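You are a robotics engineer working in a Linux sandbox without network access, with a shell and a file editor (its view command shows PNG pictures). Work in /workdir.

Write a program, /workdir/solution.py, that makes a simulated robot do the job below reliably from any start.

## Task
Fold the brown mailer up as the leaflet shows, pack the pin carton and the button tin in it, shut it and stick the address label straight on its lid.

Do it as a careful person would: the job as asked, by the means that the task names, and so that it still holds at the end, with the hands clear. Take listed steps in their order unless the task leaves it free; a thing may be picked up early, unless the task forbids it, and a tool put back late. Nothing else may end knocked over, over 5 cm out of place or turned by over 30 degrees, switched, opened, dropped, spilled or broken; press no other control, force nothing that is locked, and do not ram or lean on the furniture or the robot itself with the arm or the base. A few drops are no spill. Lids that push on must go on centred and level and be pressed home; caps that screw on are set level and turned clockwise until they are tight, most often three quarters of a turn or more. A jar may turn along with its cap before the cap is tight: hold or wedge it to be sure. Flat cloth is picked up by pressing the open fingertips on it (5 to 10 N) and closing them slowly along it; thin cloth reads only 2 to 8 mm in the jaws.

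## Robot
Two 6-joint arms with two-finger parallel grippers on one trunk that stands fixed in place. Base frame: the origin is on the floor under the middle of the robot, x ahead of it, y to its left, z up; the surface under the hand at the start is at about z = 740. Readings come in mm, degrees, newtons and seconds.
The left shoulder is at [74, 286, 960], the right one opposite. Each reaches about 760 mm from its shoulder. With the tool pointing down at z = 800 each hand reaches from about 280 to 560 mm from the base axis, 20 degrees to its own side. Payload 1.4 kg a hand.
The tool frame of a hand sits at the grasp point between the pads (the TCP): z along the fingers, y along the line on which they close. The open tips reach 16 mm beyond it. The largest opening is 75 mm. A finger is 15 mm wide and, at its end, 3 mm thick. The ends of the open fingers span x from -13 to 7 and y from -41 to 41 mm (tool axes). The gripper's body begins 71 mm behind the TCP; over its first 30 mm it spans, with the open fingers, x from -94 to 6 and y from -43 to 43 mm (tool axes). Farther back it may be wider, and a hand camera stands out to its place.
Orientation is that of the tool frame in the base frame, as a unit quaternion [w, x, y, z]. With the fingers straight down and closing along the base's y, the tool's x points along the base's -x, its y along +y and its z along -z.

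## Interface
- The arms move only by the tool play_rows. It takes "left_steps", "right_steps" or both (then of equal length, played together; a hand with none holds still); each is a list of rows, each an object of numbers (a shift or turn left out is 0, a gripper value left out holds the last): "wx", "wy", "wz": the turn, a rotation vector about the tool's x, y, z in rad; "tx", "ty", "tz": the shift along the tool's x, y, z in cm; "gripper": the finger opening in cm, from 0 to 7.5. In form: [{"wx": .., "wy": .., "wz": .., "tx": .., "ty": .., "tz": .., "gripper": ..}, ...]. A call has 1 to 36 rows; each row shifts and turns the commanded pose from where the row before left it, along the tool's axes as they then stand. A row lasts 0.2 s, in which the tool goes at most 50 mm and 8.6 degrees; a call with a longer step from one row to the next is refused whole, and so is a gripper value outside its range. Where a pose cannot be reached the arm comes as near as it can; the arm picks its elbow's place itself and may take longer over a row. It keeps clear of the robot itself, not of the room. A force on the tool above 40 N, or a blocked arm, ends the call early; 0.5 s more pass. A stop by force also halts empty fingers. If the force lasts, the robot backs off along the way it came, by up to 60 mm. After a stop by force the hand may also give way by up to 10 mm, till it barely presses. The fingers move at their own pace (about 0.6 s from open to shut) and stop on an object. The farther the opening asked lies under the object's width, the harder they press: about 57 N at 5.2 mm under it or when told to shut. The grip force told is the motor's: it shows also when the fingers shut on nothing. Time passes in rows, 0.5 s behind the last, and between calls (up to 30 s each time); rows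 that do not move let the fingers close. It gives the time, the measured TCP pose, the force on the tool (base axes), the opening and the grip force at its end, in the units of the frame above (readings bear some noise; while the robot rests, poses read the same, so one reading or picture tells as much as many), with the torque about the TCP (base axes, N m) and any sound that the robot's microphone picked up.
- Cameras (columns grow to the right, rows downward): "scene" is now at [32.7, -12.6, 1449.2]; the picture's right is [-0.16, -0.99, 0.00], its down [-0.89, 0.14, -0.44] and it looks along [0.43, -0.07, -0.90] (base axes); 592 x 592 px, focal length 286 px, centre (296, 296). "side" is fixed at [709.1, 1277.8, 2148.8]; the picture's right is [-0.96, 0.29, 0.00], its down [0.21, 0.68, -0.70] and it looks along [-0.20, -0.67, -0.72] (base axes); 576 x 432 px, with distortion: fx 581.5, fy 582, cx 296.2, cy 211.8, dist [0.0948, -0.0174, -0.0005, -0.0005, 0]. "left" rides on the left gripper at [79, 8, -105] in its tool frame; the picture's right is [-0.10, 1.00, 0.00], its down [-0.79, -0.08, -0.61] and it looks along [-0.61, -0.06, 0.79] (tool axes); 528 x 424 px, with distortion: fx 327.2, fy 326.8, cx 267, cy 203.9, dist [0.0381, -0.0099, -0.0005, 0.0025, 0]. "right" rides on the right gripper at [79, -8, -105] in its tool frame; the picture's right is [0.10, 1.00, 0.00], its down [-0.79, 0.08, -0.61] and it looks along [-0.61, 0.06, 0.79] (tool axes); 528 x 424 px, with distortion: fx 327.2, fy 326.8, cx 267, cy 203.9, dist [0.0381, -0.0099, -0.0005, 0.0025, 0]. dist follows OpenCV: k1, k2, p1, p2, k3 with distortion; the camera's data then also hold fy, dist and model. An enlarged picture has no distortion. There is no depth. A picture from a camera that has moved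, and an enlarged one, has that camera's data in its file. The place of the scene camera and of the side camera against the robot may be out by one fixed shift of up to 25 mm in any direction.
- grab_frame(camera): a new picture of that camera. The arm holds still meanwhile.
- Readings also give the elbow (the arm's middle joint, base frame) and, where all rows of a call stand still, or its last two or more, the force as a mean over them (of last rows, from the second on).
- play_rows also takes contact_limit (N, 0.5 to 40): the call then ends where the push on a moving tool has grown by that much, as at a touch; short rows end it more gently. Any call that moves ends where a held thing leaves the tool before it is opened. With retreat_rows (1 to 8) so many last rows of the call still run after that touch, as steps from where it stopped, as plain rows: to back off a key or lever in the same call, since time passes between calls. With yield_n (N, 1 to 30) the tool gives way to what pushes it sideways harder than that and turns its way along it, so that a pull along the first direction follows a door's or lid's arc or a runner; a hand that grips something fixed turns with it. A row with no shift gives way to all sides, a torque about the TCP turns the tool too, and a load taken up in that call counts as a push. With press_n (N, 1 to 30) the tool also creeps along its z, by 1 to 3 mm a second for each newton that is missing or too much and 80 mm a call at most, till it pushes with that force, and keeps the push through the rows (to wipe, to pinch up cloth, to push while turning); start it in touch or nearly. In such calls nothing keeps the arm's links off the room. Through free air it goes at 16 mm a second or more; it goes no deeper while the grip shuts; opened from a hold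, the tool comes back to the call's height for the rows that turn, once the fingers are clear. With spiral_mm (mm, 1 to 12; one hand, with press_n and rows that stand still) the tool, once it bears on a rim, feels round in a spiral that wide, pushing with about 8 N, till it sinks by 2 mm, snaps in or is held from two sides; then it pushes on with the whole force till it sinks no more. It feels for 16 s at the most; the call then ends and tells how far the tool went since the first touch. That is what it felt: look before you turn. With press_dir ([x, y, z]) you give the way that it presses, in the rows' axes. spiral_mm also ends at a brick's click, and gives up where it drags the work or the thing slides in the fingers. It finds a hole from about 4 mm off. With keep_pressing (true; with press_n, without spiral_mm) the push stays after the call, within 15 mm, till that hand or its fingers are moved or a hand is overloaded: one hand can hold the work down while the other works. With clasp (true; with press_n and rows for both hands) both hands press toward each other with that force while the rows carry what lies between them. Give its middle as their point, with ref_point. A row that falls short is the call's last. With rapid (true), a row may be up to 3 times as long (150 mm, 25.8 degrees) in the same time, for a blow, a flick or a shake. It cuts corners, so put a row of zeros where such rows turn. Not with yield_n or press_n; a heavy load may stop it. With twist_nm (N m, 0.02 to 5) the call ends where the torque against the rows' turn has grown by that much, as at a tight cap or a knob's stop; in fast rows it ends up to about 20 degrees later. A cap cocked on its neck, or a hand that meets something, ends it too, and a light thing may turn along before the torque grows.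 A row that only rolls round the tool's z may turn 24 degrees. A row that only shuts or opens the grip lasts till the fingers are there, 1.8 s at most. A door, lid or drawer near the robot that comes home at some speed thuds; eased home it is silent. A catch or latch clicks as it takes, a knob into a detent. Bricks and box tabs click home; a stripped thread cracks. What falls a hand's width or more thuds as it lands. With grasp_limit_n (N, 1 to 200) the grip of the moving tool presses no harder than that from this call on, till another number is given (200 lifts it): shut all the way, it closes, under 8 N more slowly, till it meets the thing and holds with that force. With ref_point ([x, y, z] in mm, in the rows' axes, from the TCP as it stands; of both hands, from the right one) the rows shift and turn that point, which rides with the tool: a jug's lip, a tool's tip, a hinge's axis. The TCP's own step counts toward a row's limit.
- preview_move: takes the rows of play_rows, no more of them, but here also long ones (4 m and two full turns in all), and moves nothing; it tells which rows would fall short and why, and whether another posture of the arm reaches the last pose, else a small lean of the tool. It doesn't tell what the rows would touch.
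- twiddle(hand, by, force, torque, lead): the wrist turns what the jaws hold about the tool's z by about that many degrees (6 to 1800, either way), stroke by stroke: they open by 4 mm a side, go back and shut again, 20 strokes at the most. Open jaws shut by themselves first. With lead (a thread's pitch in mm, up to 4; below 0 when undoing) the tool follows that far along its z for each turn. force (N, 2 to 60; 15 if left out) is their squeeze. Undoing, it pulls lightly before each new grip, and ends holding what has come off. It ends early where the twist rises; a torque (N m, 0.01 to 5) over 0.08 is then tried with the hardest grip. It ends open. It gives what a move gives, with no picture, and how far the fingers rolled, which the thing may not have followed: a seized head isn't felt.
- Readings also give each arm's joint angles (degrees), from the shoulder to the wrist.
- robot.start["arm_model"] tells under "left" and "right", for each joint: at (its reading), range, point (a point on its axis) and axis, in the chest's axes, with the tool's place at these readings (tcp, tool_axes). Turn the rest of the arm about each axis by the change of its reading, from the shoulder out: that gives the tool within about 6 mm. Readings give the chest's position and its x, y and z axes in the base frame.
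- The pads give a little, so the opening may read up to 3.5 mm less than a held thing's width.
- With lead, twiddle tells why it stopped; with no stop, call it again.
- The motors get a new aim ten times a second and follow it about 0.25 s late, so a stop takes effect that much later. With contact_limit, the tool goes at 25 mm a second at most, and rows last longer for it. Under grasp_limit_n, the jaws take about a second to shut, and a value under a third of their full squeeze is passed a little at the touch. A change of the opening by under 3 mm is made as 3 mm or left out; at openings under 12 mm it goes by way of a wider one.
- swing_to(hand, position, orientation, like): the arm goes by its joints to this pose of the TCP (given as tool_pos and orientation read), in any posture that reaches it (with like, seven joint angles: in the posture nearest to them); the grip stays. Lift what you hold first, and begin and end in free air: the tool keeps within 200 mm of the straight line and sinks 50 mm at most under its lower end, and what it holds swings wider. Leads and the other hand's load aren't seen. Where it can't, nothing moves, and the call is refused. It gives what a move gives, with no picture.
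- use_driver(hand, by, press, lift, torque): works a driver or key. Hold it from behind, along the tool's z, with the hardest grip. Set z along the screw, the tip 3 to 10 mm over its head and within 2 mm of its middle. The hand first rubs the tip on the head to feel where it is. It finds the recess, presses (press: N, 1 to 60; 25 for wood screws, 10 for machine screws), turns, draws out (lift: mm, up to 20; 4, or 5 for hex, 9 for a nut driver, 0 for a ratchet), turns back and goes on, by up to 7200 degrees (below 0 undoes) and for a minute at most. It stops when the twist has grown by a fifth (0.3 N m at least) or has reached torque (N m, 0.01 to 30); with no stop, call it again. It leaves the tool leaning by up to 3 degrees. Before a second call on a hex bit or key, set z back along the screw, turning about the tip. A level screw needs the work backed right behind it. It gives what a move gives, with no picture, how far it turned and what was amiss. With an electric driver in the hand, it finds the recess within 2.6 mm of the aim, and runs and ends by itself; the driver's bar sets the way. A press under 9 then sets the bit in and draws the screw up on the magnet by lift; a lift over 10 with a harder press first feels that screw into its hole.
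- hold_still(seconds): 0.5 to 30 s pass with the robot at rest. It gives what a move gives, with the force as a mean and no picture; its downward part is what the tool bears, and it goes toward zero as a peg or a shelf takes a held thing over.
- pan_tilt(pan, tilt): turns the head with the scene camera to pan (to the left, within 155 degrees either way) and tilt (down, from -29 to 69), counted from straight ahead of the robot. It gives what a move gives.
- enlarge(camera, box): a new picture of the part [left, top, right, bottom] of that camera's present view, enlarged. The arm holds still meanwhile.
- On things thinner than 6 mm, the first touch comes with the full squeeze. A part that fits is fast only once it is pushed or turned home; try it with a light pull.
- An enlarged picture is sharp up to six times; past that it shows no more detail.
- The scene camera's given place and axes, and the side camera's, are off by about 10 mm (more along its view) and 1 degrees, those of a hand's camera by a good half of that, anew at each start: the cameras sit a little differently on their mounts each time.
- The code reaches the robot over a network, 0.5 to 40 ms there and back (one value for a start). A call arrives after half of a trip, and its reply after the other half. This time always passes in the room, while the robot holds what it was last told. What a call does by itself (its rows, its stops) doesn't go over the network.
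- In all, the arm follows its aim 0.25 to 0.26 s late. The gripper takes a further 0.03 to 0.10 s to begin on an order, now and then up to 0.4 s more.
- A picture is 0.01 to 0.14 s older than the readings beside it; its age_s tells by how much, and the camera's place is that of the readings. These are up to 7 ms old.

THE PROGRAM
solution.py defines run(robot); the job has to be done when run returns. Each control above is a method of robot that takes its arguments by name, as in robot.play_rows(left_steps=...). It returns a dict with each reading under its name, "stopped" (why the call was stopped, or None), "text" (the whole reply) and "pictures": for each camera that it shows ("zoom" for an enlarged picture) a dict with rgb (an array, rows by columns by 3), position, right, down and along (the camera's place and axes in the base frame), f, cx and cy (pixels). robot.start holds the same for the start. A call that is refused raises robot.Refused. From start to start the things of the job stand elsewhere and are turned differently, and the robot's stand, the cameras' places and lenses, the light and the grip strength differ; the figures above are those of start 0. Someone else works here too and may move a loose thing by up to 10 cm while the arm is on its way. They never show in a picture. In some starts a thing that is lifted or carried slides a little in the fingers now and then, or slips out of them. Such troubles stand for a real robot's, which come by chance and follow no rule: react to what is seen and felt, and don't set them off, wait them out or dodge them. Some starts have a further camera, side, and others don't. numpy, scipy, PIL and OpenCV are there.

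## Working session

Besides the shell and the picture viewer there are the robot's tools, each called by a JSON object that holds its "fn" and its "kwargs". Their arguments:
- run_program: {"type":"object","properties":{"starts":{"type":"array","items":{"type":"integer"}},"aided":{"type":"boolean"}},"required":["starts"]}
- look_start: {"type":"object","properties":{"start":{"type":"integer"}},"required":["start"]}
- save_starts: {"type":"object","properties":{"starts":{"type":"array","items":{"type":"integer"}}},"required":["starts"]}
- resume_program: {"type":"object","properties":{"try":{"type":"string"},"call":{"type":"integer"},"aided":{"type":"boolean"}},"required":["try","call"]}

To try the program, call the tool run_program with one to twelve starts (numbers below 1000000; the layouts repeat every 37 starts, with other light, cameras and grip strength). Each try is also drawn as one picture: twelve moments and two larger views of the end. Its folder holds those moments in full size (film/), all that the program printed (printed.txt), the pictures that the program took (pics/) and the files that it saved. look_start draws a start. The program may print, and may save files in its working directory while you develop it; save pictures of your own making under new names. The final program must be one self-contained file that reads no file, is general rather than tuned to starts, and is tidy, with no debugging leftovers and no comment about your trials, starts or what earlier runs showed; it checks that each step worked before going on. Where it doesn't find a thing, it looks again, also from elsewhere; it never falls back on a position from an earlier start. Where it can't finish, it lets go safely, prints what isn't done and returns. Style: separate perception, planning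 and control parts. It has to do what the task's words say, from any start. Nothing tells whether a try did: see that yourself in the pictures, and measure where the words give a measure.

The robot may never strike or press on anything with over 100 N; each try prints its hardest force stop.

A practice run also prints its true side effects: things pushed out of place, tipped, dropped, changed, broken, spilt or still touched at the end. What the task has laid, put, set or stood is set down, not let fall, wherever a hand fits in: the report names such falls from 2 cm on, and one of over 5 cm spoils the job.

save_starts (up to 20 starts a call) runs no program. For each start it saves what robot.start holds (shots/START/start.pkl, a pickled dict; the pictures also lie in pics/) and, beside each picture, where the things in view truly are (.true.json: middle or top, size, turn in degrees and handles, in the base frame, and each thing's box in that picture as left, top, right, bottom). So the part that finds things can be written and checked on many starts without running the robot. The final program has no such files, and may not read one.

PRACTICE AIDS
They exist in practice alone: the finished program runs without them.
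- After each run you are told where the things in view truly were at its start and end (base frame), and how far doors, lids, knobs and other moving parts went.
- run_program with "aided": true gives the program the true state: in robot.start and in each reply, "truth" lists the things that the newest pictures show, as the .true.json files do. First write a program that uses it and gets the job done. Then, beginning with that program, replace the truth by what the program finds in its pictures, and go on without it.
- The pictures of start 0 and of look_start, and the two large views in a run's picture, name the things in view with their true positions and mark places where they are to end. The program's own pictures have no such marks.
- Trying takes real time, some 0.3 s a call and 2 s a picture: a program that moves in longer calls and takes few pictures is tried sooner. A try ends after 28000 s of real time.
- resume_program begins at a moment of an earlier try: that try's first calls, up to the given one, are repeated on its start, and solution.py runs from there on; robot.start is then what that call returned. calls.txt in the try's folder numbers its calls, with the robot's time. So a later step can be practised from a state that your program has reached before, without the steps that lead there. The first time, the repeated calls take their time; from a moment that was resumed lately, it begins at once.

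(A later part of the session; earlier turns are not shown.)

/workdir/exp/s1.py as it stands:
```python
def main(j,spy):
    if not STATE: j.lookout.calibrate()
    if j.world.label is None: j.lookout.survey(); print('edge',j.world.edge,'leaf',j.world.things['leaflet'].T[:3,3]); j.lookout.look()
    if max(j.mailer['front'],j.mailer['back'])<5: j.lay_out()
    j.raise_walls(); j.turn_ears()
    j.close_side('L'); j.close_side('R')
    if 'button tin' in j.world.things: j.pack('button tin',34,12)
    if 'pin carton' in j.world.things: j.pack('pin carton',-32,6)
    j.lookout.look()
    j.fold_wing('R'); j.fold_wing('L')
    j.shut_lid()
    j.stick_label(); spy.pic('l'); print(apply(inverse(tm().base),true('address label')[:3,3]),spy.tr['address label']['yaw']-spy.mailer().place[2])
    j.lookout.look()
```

```bash
cd /workdir && wc -l src/*.py dev/*.py exp/s1.py && cat src/a_geom.py
```

```text
   327 src/a_geom.py
   153 src/b_model.py
   338 src/c_see.py
   372 src/d_plan.py
   489 src/e_strokes.py
   174 src/f_control.py
   200 src/g_hands.py
   162 src/h_job.py
    10 dev/ed.py
    47 dev/flat.py
   116 dev/h.py
   114 dev/lib.py
    31 dev/maps.py
    15 dev/mont.py
    40 dev/off.py
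    13 exp/s1.py
  2601 total
import re
from collections import namedtuple
from functools import cached_property
from itertools import islice, product, takewhile

import cv2
import numpy as np
from scipy.ndimage import map_coordinates
from scipy.optimize import least_squares
from scipy.sparse import coo_matrix
from scipy.sparse.csgraph import dijkstra
from scipy.spatial.transform import Rotation

HANDS = ("left", "right")
EX, EY, EZ = np.eye(3)


class Trouble(Exception):
    """A step could not be done."""


# =========================================================================== geometry

def rot(vector):
    """Rotation matrices of rotation vectors (rad)."""
    vector = np.asarray(vector, float)
    if vector.ndim == 1:
        return cv2.Rodrigues(vector)[0]
    return Rotation.from_rotvec(vector.reshape(-1, 3)).as_matrix().reshape(vector.shape + (3,))


def rotvec(matrix):
    return Rotation.from_matrix(matrix[:3, :3]).as_rotvec()


def turn(axis, degrees):
    return rot(np.radians(degrees)[..., None] * np.asarray(axis, float))


def frame(position=(0, 0, 0), rotation=np.eye(3)):
    T = np.zeros(np.broadcast_shapes(np.shape(position)[:-1], np.shape(rotation)[:-2]) + (4, 4))
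    T[..., :3, :3], T[..., :3, 3], T[..., 3, 3] = rotation, position, 1
    return T


def small_frame(six):
    """Frame of a rotation vector followed by a shift."""
    return frame(six[3:], rot(six[:3]))


def level_frame(place, z):
    """Frames of places (x, y, yaw) at a height."""
    place = np.asarray(place, float)
    return frame(place * [1, 1, 0] + z * EZ, turn(EZ, place[..., 2]))


def inverse(T):
    return frame(-T[:3, :3].T @ T[:3, 3], T[:3, :3].T)


def apply(T, points):
    return np.asarray(points, float) @ T[:3, :3].T + T[:3, 3]


def about(point, axis, degrees):
    """Frame that turns about a line."""
    R = turn(axis, degrees)
    return frame(point - R @ point, R)


def norm(v):
    return np.linalg.norm(v, axis=-1)


def unit(v):
    return v / np.maximum(norm(v)[..., None], 1e-12)


def sind(degrees):
    return np.sin(np.radians(degrees))


def cosd(degrees):
    return np.cos(np.radians(degrees))


def bearing(v):
    return np.degrees(np.arctan2(v[..., 1], v[..., 0]))


def wrap(degrees, period=360):
    return (degrees + period / 2) % period - period / 2


def leading(flags):
    """How many flags are true before the first false one."""
    return int(np.r_[flags, False].argmin())


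def gap(A, B):
    """Distance (mm) and angle (degrees) between frames."""
    cosine = ((A[..., :3, :3] * B[..., :3, :3]).sum((-1, -2)) - 1) / 2
    return norm(A[..., :3, 3] - B[..., :3, 3]), np.degrees(np.arccos(np.clip(cosine, -1, 1)))


def blend(A, B, share):
    share = np.asarray(share)[..., None]
    step = rotvec(A[:3, :3].T @ B[:3, :3])
    return frame(A[:3, 3] + share * (B[:3, 3] - A[:3, 3]), A[:3, :3] @ rot(step * share))


def between(A, B, mm, degrees):
    """Frames that lead from A to B in steps no longer than given."""
    far, angle = gap(A, B)
    count = int(max(1, np.ceil(far / mm), np.ceil(angle / degrees)))
    return blend(A, B, np.arange(1, count + 1) / count)


def rectangle(length, width):
    return np.array([[1, -1, 0], [1, 1, 0], [-1, 1, 0], [-1, -1, 0]]) * [length / 2, width / 2, 0]


def widened(points, mm):
    return (points[:, None] + mm * np.vstack([np.eye(3), -np.eye(3)])).reshape(-1, 3)


def along_outline(outline, spacing, trim=0):
    """Points along an anticlockwise outline, and the outward normal at each."""
    points, normals = [], []
    for a, b in zip(outline, np.roll(outline, -1, 0)):
        length = norm(b - a)
        count = int(np.ceil((length - 2 * trim) / spacing))
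        for i in range(count):
            points.append(a + unit(b - a) * (trim + (i + 0.5) * (length - 2 * trim) / count))
            normals.append(np.cross(unit(b - a), EZ))
    return np.array(points), np.array(normals)


def bounds(outline):
    """Planes of the sides of a convex anticlockwise outline, and last its own plane."""
    normals = np.cross(unit(np.roll(outline, -1, 0) - outline), EZ)
    return np.vstack([np.c_[normals, -(normals * outline).sum(1)], [0, 0, 1, 0]])


def outside(planes, thickness, points):
    """How far points lie outside one or several slabs with such bounds."""
    flat = np.reshape(points, (-1, 3))
    values = (planes.reshape(-1, 4) @ np.c_[flat, np.ones(len(flat))].T).reshape(planes.shape[:-1] + np.shape(points)[:-1])
    beside, above = values[:-1].max(0), abs(values[-1]) - thickness / 2
    return np.hypot(np.maximum(beside, 0), np.maximum(above, 0)) + np.minimum(np.maximum(beside, above), 0)


class Prism:
    """A convex anticlockwise outline with a thickness, placed by a frame at its middle plane."""

    def __init__(self, T, outline, thickness):
        self.T, self.outline, self.thickness = T, outline, thickness
        self.planes = bounds(outline) @ inverse(T)

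    def at(self, T):
        return Prism(T, self.outline, self.thickness)

    def distance(self, points):
        return outside(self.planes, self.thickness, points)


# =========================================================================== the robot

JOINTS = [0, 1, 3, 4, 5, 6]
LOW, HIGH = np.radians([[-148, -88, 2, -88, 2, -118], [173, 118, 175, 88, 178, 118]])
SHOULDER = np.array([60, -300, 960.0])
UPPER_ARM, FOREARM, CRANK = 264.0, np.hypot(245, 60), np.arctan2(60, 245)
BODY = [Prism(frame([40, 0, 819]), rectangle(244, 800), 86), Prism(frame([-40, 0, 1200]), rectangle(100, 90), 700)]
TIP = np.array([0, 0, 16.0])


def attitude(heading, pitch=0, roll=0):
    """Tool rotation: fingers down with the body towards heading, tipped forward, rolled about the heading."""
    return turn(EZ, heading) @ turn(EX, roll) @ turn(EY, -pitch) @ np.diag([-1.0, 1, -1])


def tool_at(point, rotation, tip=TIP):
    """Tool frame that puts a point of the tool at a point."""
    return frame(point - rotation @ tip, rotation)


def looking_at(point, rotation, distance):
    """Tool frame in which the hand's camera sees a point from a distance, clear of the fingers."""
    return tool_at(point, rotation, np.array([80 - distance * sind(23), 0, distance * cosd(23) - 105]))


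def tool_frame(reply, hand):
    w, x, y, z = reply[hand + "_orientation"]
    return frame(reply[hand + "_tool_pos"], Rotation.from_quat([x, y, z, w]).as_matrix())


def camera_frame(picture):
    axes = np.c_[picture["right"], picture["down"], picture["along"]]
    return frame(picture["position"], Rotation.from_matrix(axes).as_matrix())


def linkage(q, side):
    """Tool frames of joint angles, and a point on and the direction of each joint's axis."""
    q1, q2, q3, q4, q5, q6 = np.moveaxis(q, -1, 0)[..., None]
    out, across = np.cos(q1) * EX + np.sin(q1) * EY, np.cos(q1) * EY - np.sin(q1) * EX

    def leaning(angle):
        return np.cos(angle) * EZ + np.sin(angle) * out

    shoulder = SHOULDER + 20 * out
    elbow = shoulder + UPPER_ARM * leaning(q2)
    cuff = elbow + FOREARM * leaning(q2 + q3 - CRANK)
    ahead, below = leaning(q2 + q3 + q4), leaning(q2 + q3 + q4 + np.pi / 2)
    wrist = cuff + 74 * ahead
    z = np.sin(q5) * ahead + np.cos(q5) * across
    x = np.cos(q6) * below + np.sin(q6) * np.cross(z, below)
    mirror = np.array([1, -side, 1.0])
    T = frame((wrist + 166.3 * z + 44 * x) * mirror,
              np.stack([x * mirror, np.cross(z * mirror, x * mirror), z * mirror], -1))
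    points = np.stack([SHOULDER + 0 * out, shoulder, elbow, cuff, wrist - 39.5 * below, wrist + 35.3 * z], -2)
    axes = np.stack([EZ + 0 * out, across, across, across, below, z], -2)
    return T, points * mirror, axes * mirror * -side


def joint_angles(T, side):
    """Joint angles of tool frames, and how many degrees they keep from the arm's limits."""
    mirror = np.array([1, -side, 1.0])
    x, z = T[..., :3, 0] * mirror, T[..., :3, 2] * mirror
    wrist = T[..., :3, 3] * mirror - 166.3 * z - 44 * x - SHOULDER
    q1 = np.arctan2(wrist[..., 1], wrist[..., 0])
    c, s = np.cos(q1), np.sin(q1)
    dip = np.arctan2(-z[..., 2], z[..., 0] * c + z[..., 1] * s)
    q5 = np.arccos(np.clip(z[..., 1] * c - z[..., 0] * s, -1, 1))
    below = -np.stack([np.sin(dip) * c, np.sin(dip) * s, np.cos(dip)], -1)
    q6 = np.arctan2((np.cross(z, below) * x).sum(-1), (below * x).sum(-1))
    out, up = norm(wrist[..., :2]) - 20 - 74 * np.cos(dip), wrist[..., 2] + 74 * np.sin(dip)
    bend = np.arccos(np.clip((out ** 2 + up ** 2 - UPPER_ARM ** 2 - FOREARM ** 2) / (2 * UPPER_ARM * FOREARM), -1, 1))
    q2 = np.arctan2(out, up) - np.arctan2(FOREARM * np.sin(bend), UPPER_ARM + FOREARM * np.cos(bend))
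    q = np.stack([q1, q2, bend + CRANK, dip - q2 - bend - CRANK + np.pi / 2, q5, q6], -1)
    return q, np.degrees(np.minimum(np.minimum(q - LOW, HIGH - q).min(-1), bend - 0.3))


class Arm:
    """One arm: where its tool truly is for given joint readings, as far as that has been measured."""

    PLAY = np.radians([0.09, 0.07, 0.02, 0.03, 0.08, 0.08])
    FLEX = np.radians([0, 0.081, -0.022, 0.313, 0.176, 0])
    WRIST_PLAY = np.radians([0, 0, 0, 0.15, 0, 0])
    GAIN = np.radians([0.12, -0.28, 0.07, 0.1, -0.21, 0.03])
    MIDDLE = np.radians([40, 35, 75, 60, 90, 0])
    LEAN = about(1000 * EZ, EY, -0.8)
    WEIGHTS = np.triu(np.ones((6, 5)), -1) * np.array([1.47, 0.98, 0.47, 0.4, 0.7]) * 9.81e-3

    # Balls (x, y, z, radius) in the tool frame that stand for one shut finger and for the rest of the hand.
    FINGER = np.array([(x, radius, z, radius) for z, radius, back, count in
                       ((14, 2, -6, 2), (4, 3, -14, 3), (-7, 4, -23, 3), (-20, 6.5, -33, 3), (-36, 10, -45, 3),
                        (-56, 14, -58, 3)) for x in np.linspace(back, 7 - radius, count)])
    PALM = np.array([(x, y, -86, 16) for x in (-80, -56, -32, -8) for y in (-29, 0, 29)]
                    + [(-44, 0, -125, 36), (15, 0, -122, 12), (45, 0, -118, 12), (84, 0, -112, 25)], float)
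    RADII = np.r_[FINGER[:, 3].repeat(2), PALM[:, 3], 36, 42, 50, 45, 50, 50, 50, 50, 50, 45]
    FINGERS, BEHIND_FINGERS, HAND, UPPER, WHOLE = np.s_[:34, 34:, :50, 56:, :]
    PARTS = np.s_[0:34:2, 1:34:2, 34:47, 47:50, 50:52, 52:57, 56:]  # fingers, palm, camera, wrist, forearm, upper arm

    def __init__(self, start, hand):
        self.hand = hand
        self.side = 1 if hand == "left" else -1
        self.shoulder = SHOULDER * [1, -self.side, 1]
        self.offsets, self.mount_error, self.shift = np.zeros(6), np.zeros(6), np.zeros(3)
        self.mount = inverse(tool_frame(start, hand)) @ camera_frame(start["pictures"][hand])
        self.q = joint_angles(tool_frame(start, hand), self.side)[0]
        self.aim = self.q.copy()
        self.way = np.zeros(6)
        self.opening = start[hand + "_gripper_width"]

    def strain(self, q):
        """How far the joints lie from their readings through the gears' error and the arm's weight."""
        T, points, axes = linkage(q, self.side)
        hand = (T @ [-40, 0, -90, 1])[..., None, :3]
        centres = np.concatenate([(points[..., 1:4, :] + points[..., 2:5, :]) / 2, points[..., 5:, :], hand], -2)
        levers = self.WEIGHTS @ centres - self.WEIGHTS.sum(1)[:, None] * points
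        load = levers[..., 0] * axes[..., 1] - levers[..., 1] * axes[..., 0]
        return self.FLEX * load + self.WRIST_PLAY * np.tanh(load / 0.05) + self.GAIN * (q - self.MIDDLE)

    def pose_at(self, q, way=0):
        true = q + self.strain(q) - self.PLAY * way + self.offsets
        return frame(self.shift) @ self.LEAN @ linkage(true, self.side)[0]

    def camera_at(self, q, way=0):
        return self.pose_at(q, way) @ self.mount @ small_frame(self.mount_error)

    @property
    def pose(self):
        return self.pose_at(self.q, self.way)

    @property
    def aimed(self):
        return self.pose_at(self.aim)

    @property
    def standing(self):
        return self.balls(self.aim, self.opening)[0]

    def reach(self, goals, exact=True):
        """Joint readings at which the tool is truly at the goals, and the degrees left to the arm's limits."""
        q = joint_angles(inverse(frame(self.shift) @ self.LEAN) @ goals, self.side)[0]
        straight = q[..., 2] - CRANK - 0.3
        q = q - self.offsets
        if exact:
            q = q - self.strain(q)
        return q, np.degrees(np.minimum(np.minimum(q - LOW, HIGH - q).min(-1), straight))

    @classmethod
    def hand_balls(cls, T, opening):
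        finger = cls.FINGER[:, :3] + np.broadcast_to(opening, len(T))[:, None, None] / 2 * EY
        palm = np.broadcast_to(cls.PALM[:, :3], (len(T), len(cls.PALM), 3))
        fingers = np.stack([finger, finger * [1, -1, 1]], 2).reshape(len(T), -1, 3)
        return np.concatenate([fingers, palm], 1) @ T[:, :3, :3].transpose(0, 2, 1) + T[:, None, :3, 3]

    def balls(self, q, opening):
        """Centres of the balls of RADII for rows of joint readings."""
        T, points, axes = linkage(np.atleast_2d(q) + self.offsets, self.side)
        shoulder, elbow, cuff, outward = points[:, 1], points[:, 2], points[:, 3], self.side * axes[:, 4]
        wrist, motor = points[:, 4] - 39.5 * outward, points[:, 4] + 26 * outward
        links = [wrist, motor] + [cuff + (elbow - cuff) * i / 4 for i in range(5)]
        links += [elbow + (shoulder - elbow) * i / 3 for i in (1, 2, 3)]
        balls = np.concatenate([self.hand_balls(T, opening), np.stack(links, 1)], 1)
        return apply(frame(self.shift) @ self.LEAN, balls)
```

```bash
cd /workdir && cat src/b_model.py
```

```text
# =========================================================================== the things of the job

TABLE = 740.0
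TABLE_FRICTION = 0.5
CARD = 2.8
CREASE_SPRING = 0.0115  # N mm for each degree and each mm of a crease's length
ITEM_HEIGHT = 17.0
ITEMS = {"pin carton": (90, 52), "button tin": (80, 50)}
LABEL = (60, 85)
FEEDER_HEIGHT = 75.0


def mirrored(half):
    return half + [(-x, y) for x, y in reversed(half)]


def blank_panels():
    """The flat blank, x to its right and y to its back: name -> (parent, point on the crease, outward, outline)."""
    panels = {
        "base": (None, (0, 0), (0, 1), mirrored([(93.3, -54), (93.3, 54)])),
        "front": ("base", (0, -54), (0, -1),
                  mirrored([(3, -101), (8, -104), (11, -111.6), (89.9, -111.6), (89.9, -54)])),
        "back": ("base", (0, 54), (0, 1), mirrored([(89.9, 54), (89.9, 112)])),
        "lid": ("back", (0, 112), (0, 1), mirrored([(82.3, 112), (82.3, 216.6)])),
        "tuck": ("lid", (0, 216.6), (0, 1),
                 mirrored([(77.5, 216.6), (77.5, 247), (75.7, 256), (70.5, 263.5), (63, 267.5), (55, 268.7)])),
    }
    ear = [(89.9, 57.6), (137, 57.6), (140.3, 61), (140.3, 95), (115, 108.7), (89.9, 110.2)]
    for letter, s in (("R", 1), ("L", -1)):
        sided = {
            "outer": ("base", (93.3, 0), [(93.3, -55.6), (151.2, -55.6), (151.2, 55.6), (93.3, 55.6)]),
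            "top": ("outer" + letter, (151.2, 0), [(151.2, -51.5), (158.1, -51.3), (158.1, 51.3), (151.2, 51.5)]),
            "inner": ("top" + letter, (158.1, 0), [(158.1, -51.3), (215.2, -49), (215.2, 49), (158.1, 51.3)]),
            "back_ear": ("back", (89.9, 83), ear),
            "front_ear": ("front", (89.9, -83), [(x, -y) for x, y in reversed(ear)]),
            "wing": ("lid", (82.3, 164), [(82.3, 115.5), (92, 117.1), (100, 121.1), (108, 127.3), (118, 138.6),
                                          (131.4, 158), (131.4, 193.3), (82.3, 210.6)]),
        }
        for name, (parent, (x, y), outline) in sided.items():
            panels[name + letter] = (parent, (s * x, y), (s, 0), [(s * a, b) for a, b in outline][::s])
    return {name: (parent, np.r_[point, 0.0], np.r_[outward, 0.0], np.c_[outline, np.zeros(len(outline))])
            for name, (parent, point, outward, outline) in panels.items()}


PANELS = blank_panels()
HULLS = {name: outline[cv2.convexHull(outline[:, :2].astype(np.float32), returnPoints=False).ravel()]
         for name, (_, _, _, outline) in PANELS.items()}
BOUNDS = np.stack([np.pad(bounds(hull), ((12 - len(hull), 0), (0, 0)), "edge") for hull in HULLS.values()], 1)


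def among(names):
    """For each panel, whether it is one of the names."""
    return np.array([name in names for name in PANELS])


def hanging_on(name):
    """A panel and all that turn with it."""
    return [name] + [each for child in PANELS if PANELS[child][0] == name for each in hanging_on(child)]


def crease_length(name):
    _, _, outward, outline = PANELS[name]
    return np.ptp(outline @ np.cross(outward, EZ))


def side_panels(letter):
    return [name + letter for name in ("outer", "top", "inner", "front_ear", "back_ear")]


class Mailer:
    """Where the mailer lies (x, y, yaw) and how far each crease is folded (degrees).

    Beside the creases, heel is how far the base is tipped to its right, and rear how far to its back.
    """

    def __init__(self, place, **folds):
        self.place = np.array(place, float)
        self.folds = {**dict.fromkeys([*PANELS, "heel", "rear"], 0.0), **folds}
        self.base = level_frame(self.place, TABLE + CARD / 2)
        self.known = {"base": about(93.3 * np.sign(self["heel"]) * EX, EY, self["heel"]) @ about(54 * EY, -EX, self["rear"])}

    def __getitem__(self, name):
        return self.folds[name]

    def but(self, place=None, **folds):
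        return Mailer(self.place if place is None else place, **{**self.folds, **folds})

    def towards(self, other, count):
        """Shapes that lead in equal steps to another one."""
        return [self.but(**{name: self[name] + (other[name] - self[name]) * (i + 1) / count for name in self.folds})
                for i in range(count)]

    def slope(self, name):
        """Degrees between a panel and the table."""
        return np.degrees(np.arccos(np.clip(self.folded(name)[2, 2], -1, 1)))

    def folded(self, name):
        """Frame that takes a panel's points from the flat blank to where they are against the base."""
        if name not in self.known:
            parent, point, outward, _ = PANELS[name]
            self.known[name] = self.folded(parent) @ about(point, [outward[1], -outward[0], 0], self[name])
        return self.known[name]

    def crease(self, name):
        """Frame on a panel's crease, against the base: x along it, y where the panel lies unfolded, z inward."""
        parent, point, outward, _ = PANELS[name]
        return self.folded(parent) @ frame(point, np.c_[[outward[1], -outward[0], 0], outward, EZ])

    @cached_property
    def frames(self):
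        return np.array([self.folded(name) for name in PANELS])

    @cached_property
    def planes(self):
        return np.einsum("kpi,pij->kpj", BOUNDS, np.linalg.inv(self.frames))

    @cached_property
    def corners(self):
        return apply(self.base, np.vstack([apply(self.folded(name), hull) for name, hull in HULLS.items()]))

    @cached_property
    def flat(self):
        """For each panel, whether it lies on the table."""
        return np.array([abs(hull @ T[2, :3] + T[2, 3]).max() < 8 for T, hull in zip(self.frames, HULLS.values())])

    def distances(self, points):
        """For each panel, how far points that are given against the base lie from it."""
        return outside(self.planes, CARD, points)

    def distance(self, points):
        return self.distances(apply(inverse(self.base), points)).min(0)

    def side_is_home(self, letter):
        return self["outer" + letter] > 80 and self["top" + letter] + self["inner" + letter] > 168

    def holds(self, item):
        corners = apply(inverse(self.base) @ item.T, item.outline)
        return (np.abs(corners) < [90, 58, 45]).all()


class World:
    """What is known of the table and of the things on it."""

    def __init__(self):
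        self.mailer = self.label = None
        self.things = {"leaflet": Prism(frame([800, 0, 890]), rectangle(340, 900), 300)}
        self.edge = np.array([1, 0, -330.0])

    def on_table(self, points):
        """How far points lie behind the table's near edge."""
        return points[..., :2] @ self.edge[:2] + self.edge[2]
```

```bash
cd /workdir && cat src/c_see.py
```

```text
# =========================================================================== perception: pictures

# Tints, as log(red / green) and log(blue / green), once a camera's colours are balanced on the table.
TABLE_TINT = np.array([-0.11, -0.29])


def tint_of(colours):
    logs = np.log(colours + 4)
    return logs[..., ::2] - logs[..., 1:2]


def soft_step(values, low, high):
    return np.clip((values - low) / (high - low), 0, 1)


def table_grid(xs, ys, z=TABLE):
    return np.stack(np.meshgrid(xs, ys, z, indexing="ij"), -1)[:, :, 0].astype(float)


class View:
    """A picture without distortion, the frame of its camera, and where the robot is not in the way."""

    def __init__(self, picture, T, robot_balls=(), balance=None):
        self.T, self.f, self.middle = T, picture["f"], np.array([picture["cx"], picture["cy"]]) - 0.5
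        self.colours = cv2.GaussianBlur(picture["rgb"].astype(np.float32), (0, 0), 0.8)
        self.free = np.ones(self.colours.shape[:2], np.uint8)
        for balls, part in product(robot_balls, Arm.PARTS):
            self.cover(balls[part], 1.15 * Arm.RADII[part] + 1.5)
        self.balance = self.table_balance() if balance is None else balance
        self.colours *= self.balance
        self.tint = tint_of(self.colours)

    def cover(self, centres, radii):
        ahead = self.depth(centres) > radii + 12
        rim = turn(EZ, np.arange(0, 360, 30))[..., 0] @ self.T[:3, :3].T
        if ahead.any():
            pixels = self.project(centres[ahead, None] + radii[ahead, None, None] * rim).reshape(-1, 2)
            cv2.fillConvexPoly(self.free, cv2.convexHull(np.clip(pixels, -9000, 9000).astype(np.int32)), 0)

    def hide(self, solid):
        """Leave out of account what a solid covers."""
        rim = np.vstack([solid.outline, along_outline(solid.outline, 40)[0]])
        corners = apply(solid.T, np.vstack([rim + share * solid.thickness * EZ for share in np.linspace(-0.5, 0.5, 5)]))
        self.cover(corners, np.full(len(corners), 3))

    def table_balance(self):
        """Factors that give the table, as the commonest greenish colour, its usual tint and brightness."""
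        grid = table_grid(np.arange(330, 700, 4), np.arange(-560, 560, 4))
        colours = self.at(self.colours, grid)[self.at(self.free, grid) > 0]
        tints = tint_of(colours)
        near = norm(tints - TABLE_TINT) < 0.2
        if near.sum() < 300:
            raise Trouble("the table is not to be seen")
        for _ in range(3):
            near = norm(tints - np.median(tints[near], 0)) < 0.07
        return 110 * np.exp([TABLE_TINT[0], 0, TABLE_TINT[1]]) / np.median(colours[near], 0)

    def depth(self, points):
        return (points - self.T[:3, 3]) @ self.T[:3, 2]

    def project(self, points):
        local = (points - self.T[:3, 3]) @ self.T[:3, :3]
        return local[..., :2] / np.maximum(local[..., 2:], 1) * self.f + self.middle

    def rays(self, pixels):
        return (pixels - self.middle) / self.f @ self.T[:3, :2].T + self.T[:3, 2]

    def pick(self, image, pixels):
        """Values of an image at the nearest pixels; zero outside it and where the robot is."""
        rows, columns = self.free.shape
        u, v = np.moveaxis(np.rint(pixels).astype(int), -1, 0)
        inside = (u >= 0) & (u < columns) & (v >= 0) & (v < rows)
        u, v = u * inside, v * inside
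        return (image[v, u].T * (inside * self.free[v, u]).T).T

    def at(self, image, points):
        return self.pick(image, self.project(points))

    @cached_property
    def card(self):
        """From 0 to 1, how much each pixel looks like card."""
        red, blue = np.moveaxis(self.tint, -1, 0)
        return soft_step(red - blue, 0.33, 0.44) * soft_step(red, 0.07, 0.14)

    @cached_property
    def table(self):
        return soft_step(norm(self.tint - TABLE_TINT), 0.16, 0.08)

    @cached_property
    def brown(self):
        """How much of the card's colour there is in each pixel: none in the table, in grey and in the card's cut edges."""
        return self.colours @ np.float32([1, -0.6, -0.4])


# =========================================================================== perception: the mailer

class Blank:
    """Points along the panels' edges and on their faces, and a chart of the panels with a cell for each mm."""

    CORNER = np.array([-220, -120])

    def __init__(self):
        self.chart = np.full((400, 440), -1, np.int8)
        rims = []
        for index, (_, _, _, outline) in enumerate(PANELS.values()):
            cv2.fillPoly(self.chart, [np.rint(outline[:, :2] - self.CORNER).astype(np.int32)], index)
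            points, normals = along_outline(outline, 6, 2)
            rims.append(np.c_[points, normals, np.full(len(points), index)])
        rims = np.vstack(rims)
        rims = rims[(abs(rims[:, 0]) < 214) | (abs(abs(rims[:, 1]) - 29) > 12)]  # the tabs are left out
        self.points, self.normals, self.panel = rims[:, :3], rims[:, 3:6], rims[:, 6].astype(int)
        rows, columns = np.nonzero(self.chart[::12, ::12] >= 0)
        self.faces = np.c_[12 * np.c_[columns, rows] + self.CORNER, 0 * rows]
        self.face_panel = self.chart[12 * rows, 12 * columns]
        self.hanging = np.array([[each in hanging_on(name) for name in PANELS] for each in PANELS])

    def hits(self, frames, eye, rays):
        """For each panel and ray, at what depth they meet; infinite where they do not."""
        local = frames[:, :3, :3].transpose(0, 2, 1)
        eyes, rays = local @ (eye - frames[:, :3, 3])[..., None], local @ rays.T
        depth = -eyes[:, 2] / (rays[:, 2] + 1e-9)
        x, y = (np.clip(eyes[:, i] + depth * rays[:, i] - self.CORNER[i] + 0.5, 0, size - 1).astype(int)
                for i, size in enumerate(self.chart.shape[::-1]))
        return np.where(self.chart[y, x] == np.arange(len(frames))[:, None], depth, np.inf)


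BLANK = Blank()
Edges = namedtuple("Edges", "panel points pixels outward length bare")
Edges.__doc__ = """Points on the edges that a view should show; bare ones have no card behind them."""


def panel_frames(mailer):
    return mailer.base @ mailer.frames


def placed(frames, points):
    return np.einsum("nij,nj->ni", frames[:, :3, :3], points) + frames[:, :3, 3]


def visible_edges(view, frames):
    eye, own = view.T[:3, 3], frames[BLANK.panel]
    points, faces = placed(own, BLANK.points), own[:, :3, 2]
    facing = np.sign(((eye - points) * faces).sum(1))[:, None]
    points = points + facing * faces * CARD / 2
    tangents = own[:, :3, 1] * BLANK.normals[:, :1] - own[:, :3, 0] * BLANK.normals[:, 1:2]
    pixels, depth = view.project(points), view.depth(points)
    along = (view.project(points + tangents) - pixels) * facing
    outward, scale = unit(along)[:, ::-1] * [-1, 1], view.f / depth
    middles = view.project(points - facing * faces * CARD / 2)
    inside, outside = (BLANK.hits(frames, eye, view.rays(middles + mm * scale[:, None] * outward)) for mm in (-2.5, 3.5))
    behind, far = frames[outside.argmin(0), :3], outside.min(0)
    flush = (abs((behind[..., 2] * faces).sum(1)) > 0.85) & (abs(((points - behind[..., 3]) * behind[..., 2]).sum(1)) < 3)
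    flush &= np.isfinite(far)
    seen = (inside.argmin(0) == BLANK.panel) & np.isfinite(inside.min(0)) & ~flush & (far > depth - 6)
    seen &= view.pick(view.free, pixels) > 0
    return Edges(*(each[seen] for each in (BLANK.panel, points, pixels, outward, norm(along) / scale, np.isinf(far))))


def measure_edges(view, edges, reach):
    """For each edge point, how far outward (mm) the picture shows the edge, in what direction, and how surely."""
    scale, offsets = view.f / view.depth(edges.points), np.linspace(-reach - 1, reach + 1, int(4 * reach) + 9)
    pixels = edges.pixels[:, None] + (offsets * scale[:, None])[..., None] * edges.outward[:, None]
    inner, outer = (map_coordinates(view.brown, (pixels + step * edges.outward[:, None]).T[::-1], order=1, mode="nearest").T
                    for step in (-1.2, 1.2))
    fall = np.where(edges.bare[:, None], inner - outer, np.maximum(inner - outer, 0.7 * (outer - inner)))
    fall *= view.pick(view.card, pixels - 3 * edges.outward[:, None]) > 0.3
    rows, best = np.arange(len(fall)), (fall * (1 - 0.5 * abs(offsets) / reach))[:, 1:-1].argmax(1) + 1
    a, b, c = (fall[rows, best + i] for i in (-1, 0, 1))
    found = offsets[best] + (offsets[1] - offsets[0]) * np.clip((a - c) / np.minimum(2 * (a - 2 * b + c), -1e-6), -1, 1)
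    sure = soft_step(b / (np.maximum(inner, outer)[rows, best].clip(0) + 8), 0.05, 0.2) * (abs(found) < reach)
    rays = view.rays(edges.pixels)
    across = view.rays(edges.pixels + edges.outward) - rays
    direction = unit(np.cross(rays, np.cross(across, view.T[:3, 2])))
    return found * (direction * unit(across)).sum(1), direction, sure * edges.length * np.where(edges.bare, 1, 0.5)


def twist_rates(points, directions, centre):
    """How far points move along directions for each part of a small turn about a centre, and of a shift."""
    return np.c_[np.cross(points - centre, directions), directions]


def twist_about(centre, six):
    return frame(centre) @ small_frame(six) @ frame(-centre)


def likely_place(views, mailer, places):
    """That one of the places at which most of the mailer lies on what looks like card, and the share that does."""
    points = placed(mailer.frames[BLANK.face_panel], BLANK.faces)[::2]
    shares = []
    for chunk in np.array_split(places, len(places) // 2000 + 1):
        bases = level_frame(chunk, TABLE + CARD / 2)
        spots = points @ bases[:, :3, :3].transpose(0, 2, 1) + bases[:, None, :3, 3]
        shares.append(np.mean([view.at(view.card - (1 + view.table) / 2, spots).mean(1) for view in views], 0))
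    shares = np.concatenate(shares)
    return places[shares.argmax()], 2 * shares.max()


def places_around(place, mm, degrees, count=9, turns=9):
    shifts = np.linspace(-mm, mm, count)
    return place + np.array(list(product(shifts, shifts, np.linspace(-degrees, degrees, turns))))


def locate(views, mailer, mm, degrees):
    """Where the mailer lies, within so many mm and degrees of where it is thought to, and how well that fits."""
    found = []
    for yaw in np.arange(-(degrees // 30), degrees // 30 + 1) * 30:
        place = mailer.place + yaw * EZ
        for search in ((mm, 10, 2 * int(mm / 30) + 3, 3), (18, 9, 7, 7), (5, 2, 5, 5)):
            place, share = likely_place(views, mailer, places_around(place, *search))
        found.append((share, tuple(place)))
    share, place = max(found)
    return mailer.but(place), share


def camera_by_blank(view, mailer):
    """Move a view's camera to where it must be to see the mailer as it does.

    Gives the covariance of that frame about the mailer's base, or None if too little of the mailer is seen.
    """
    centre, frames = mailer.base[:3, 3], panel_frames(mailer)
    for reach in (22, 16, 12, 8, 5, 3, 2, 2):
        edges = visible_edges(view, frames)
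        if len(edges.panel) < 60:
            return None
        misses, directions, sure = measure_edges(view, edges, reach)
        rates, step = twist_rates(edges.points, directions, centre), np.zeros(6)
        for _ in range(4):
            weighted = rates.T * sure / (1 + ((misses - rates @ step) / (reach / 5)) ** 2)
            information = weighted @ rates + np.diag([300] * 3 + [0.002] * 3)
            step = np.linalg.solve(information, weighted @ misses)
        view.T = inverse(twist_about(centre, step)) @ view.T
    return np.linalg.inv(information) if sure @ (abs(misses) < 1) > 0.6 * edges.length.sum() else None


# =========================================================================== perception: calibration

Sighting = namedtuple("Sighting", "arm q way camera spread")


def calibrate(arms, sightings, mailer):
    """Fit the arms' errors and the mailer's place to sightings, which hold camera frames against the mailer's base."""
    expected = np.r_[np.radians([0.5, 0.5, 0.5, 2.5, 2.5, 2.5, 0.35, 0.35, 0.35]), 4, 4, 9, 7, 7, 4]
    noise = np.diag(np.r_[np.radians([0.08] * 3), [0.5] * 3] ** 2)
    weights = [np.linalg.inv(np.linalg.cholesky(each.spread + noise)) for each in sightings]

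    def misses(values):
        for arm, errors in zip(arms, values[3:].reshape(2, -1) * expected):
            arm.offsets, arm.mount_error, arm.shift = np.split(errors, [6, 12])
        base, rows = mailer.but(mailer.place + values[:3]).base, []
        for (arm, q, way, camera, _), weight in zip(sightings, weights):
            miss = base @ camera @ inverse(arm.camera_at(q, way))
            six = weight @ np.r_[rotvec(miss), apply(miss, base[:3, 3]) - base[:3, 3]]
            rows.append(six / (1 + norm(six) / 12) ** 0.6)
        return np.r_[np.ravel(rows), values[3:], values[:3] / 40]

    values = least_squares(misses, np.zeros(33), method="lm", xtol=1e-4, ftol=1e-4).x
    misses(values)
    return mailer.but(mailer.place + values[:3])


# =========================================================================== perception: the other things

def looks_like(view, name):
    """Where a view shows the colour of an item, or of paper: a mask for usual light, and some for other light."""
    red, blue = np.moveaxis(view.tint, -1, 0)
    if name == "pin carton":
        return [(red > least) & (blue > -0.12) & (view.colours[..., 0] > light) for least, light in ((0.2, 40), (0.09, 90), (-0.01, 170))]
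    if name == "button tin":
        return [(red < most) & (blue > least) & (view.colours[..., 1] > 25) for most, least in ((-0.35, -0.22), (-0.15, -0.1))]
    return [(view.colours[..., 2] > light) & (red - blue < 0.3) & (red > -0.06) for light in (115, 75, 170)]


def outlines(mask):
    return cv2.findContours(mask, cv2.RETR_EXTERNAL, cv2.CHAIN_APPROX_SIMPLE)[0]


def find_patch(view, name, size, plane, within):
    """Frame of a rectangle of a thing's colour in a plane, near its origin, and how far (mm) its sides are from size."""
    cell = max(0.5, within / 250)
    steps = np.arange(-within, within, cell)
    masks = view.at(np.stack(looks_like(view, name), -1), apply(plane, table_grid(steps, steps, 0)))
    small, large = (cv2.getStructuringElement(cv2.MORPH_ELLIPSE, (int(mm / cell) | 1,) * 2) for mm in (5, 11))
    found = []
    for mask in np.moveaxis(masks, -1, 0).astype(np.uint8, order="C"):
        cv2.fillPoly(mask, outlines(cv2.morphologyEx(mask, cv2.MORPH_CLOSE, small)), 1)
        for outline in outlines(cv2.morphologyEx(mask, cv2.MORPH_OPEN, large)):
            middle, sides, yaw = cv2.minAreaRect(steps[outline[:, 0, ::-1]].astype(np.float32, order="C"))
            if (sides[0] > sides[1]) != (size[0] > size[1]):
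                sides, yaw = sides[::-1], yaw + 90
            if cv2.contourArea(outline) * cell ** 2 > 0.6 * np.prod(sides):
                found.append((plane @ level_frame([*middle, wrap(yaw, 180)], 0), abs(np.subtract(sides, size)).max()))
    return min(found, key=lambda each: each[1], default=(None, np.inf))


def find_thing(view, name, near, within):
    """Frame of an item or of the label, and its error in size; the label's y leads onto its dark feeder."""
    T, error = find_patch(view, name, ITEMS.get(name, LABEL), frame(near), within)
    if T is None or name in ITEMS:
        return T, error
    red, blue = np.moveaxis(view.tint, -1, 0)
    grey = (blue > -0.1) & (abs(red) < 0.2) & (view.colours[..., 1] < 150)
    around = np.array([[-42, 28, 0], [-42, 55, 0], [0, 60, 0], [42, 55, 0], [42, 28, 0]])
    ways = [T, T @ frame(rotation=turn(EZ, 180))]
    counts = [view.at(grey, apply(each, around)).sum() for each in ways]
    return ways[np.argmax(counts)], error if max(counts) > 2 else np.inf


def table_chart(views):
    """Cells of the table's plane, those in which some view shows the table, and those in which one shows paper."""
    grid = table_grid(np.arange(100, 1000, 4), np.arange(-640, 640, 4))
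    bare = np.any([view.at(view.table, grid) > 0.6 for view in views], 0).astype(np.uint8)
    bare = cv2.morphologyEx(cv2.morphologyEx(bare, cv2.MORPH_OPEN, np.ones((3, 9))), cv2.MORPH_CLOSE, np.ones((3, 7)))
    return grid, bare > 0, np.any([view.at(looks_like(view, "paper")[0], grid) for view in views], 0)


def find_table_edge(views):
    """The table's near edge, as a line (x, y, offset) with its normal pointing onto the table."""
    grid, bare, _ = table_chart(views)
    firsts = grid[bare.argmax(0), np.arange(bare.shape[1])][bare.any(0)]
    lines = np.array([[cosd(skew), sind(skew), -x] for skew in range(-16, 17) for x in range(110, 460, 3)])
    behind = lines[:, :2] @ firsts[:, :2].T + lines[:, 2:]
    return lines[((abs(behind) < 7).sum(1) - (behind < -12).sum(1)).argmax()]


def find_leaflet(views):
    """A solid round the leaflet, which stands on the table and leans back."""
    grid, bare, paper = table_chart(views)
    covered = cv2.morphologyEx((paper & ~bare & (grid[..., 0] > 520) & (abs(grid[..., 1]) < 480)).astype(np.uint8), cv2.MORPH_OPEN, np.ones((3, 3)))
    count, groups, sizes, _ = cv2.connectedComponentsWithStats(covered)
    if count < 2 or sizes[1:, cv2.CC_STAT_AREA].max() < 900:
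        return None
    cells = grid[groups == 1 + sizes[1:, cv2.CC_STAT_AREA].argmax()]
    cells = cells[cells[:, 0] < cells[:, 0].min() + 140]
    outline = cells[cv2.convexHull(cells[:, :2].astype(np.float32), returnPoints=False).ravel()]
    foot = outline[outline[:, 0].argmin()]
    return Prism(about(foot, EY, 15) @ frame(foot + 110 * EZ), outline - foot, 380)
```

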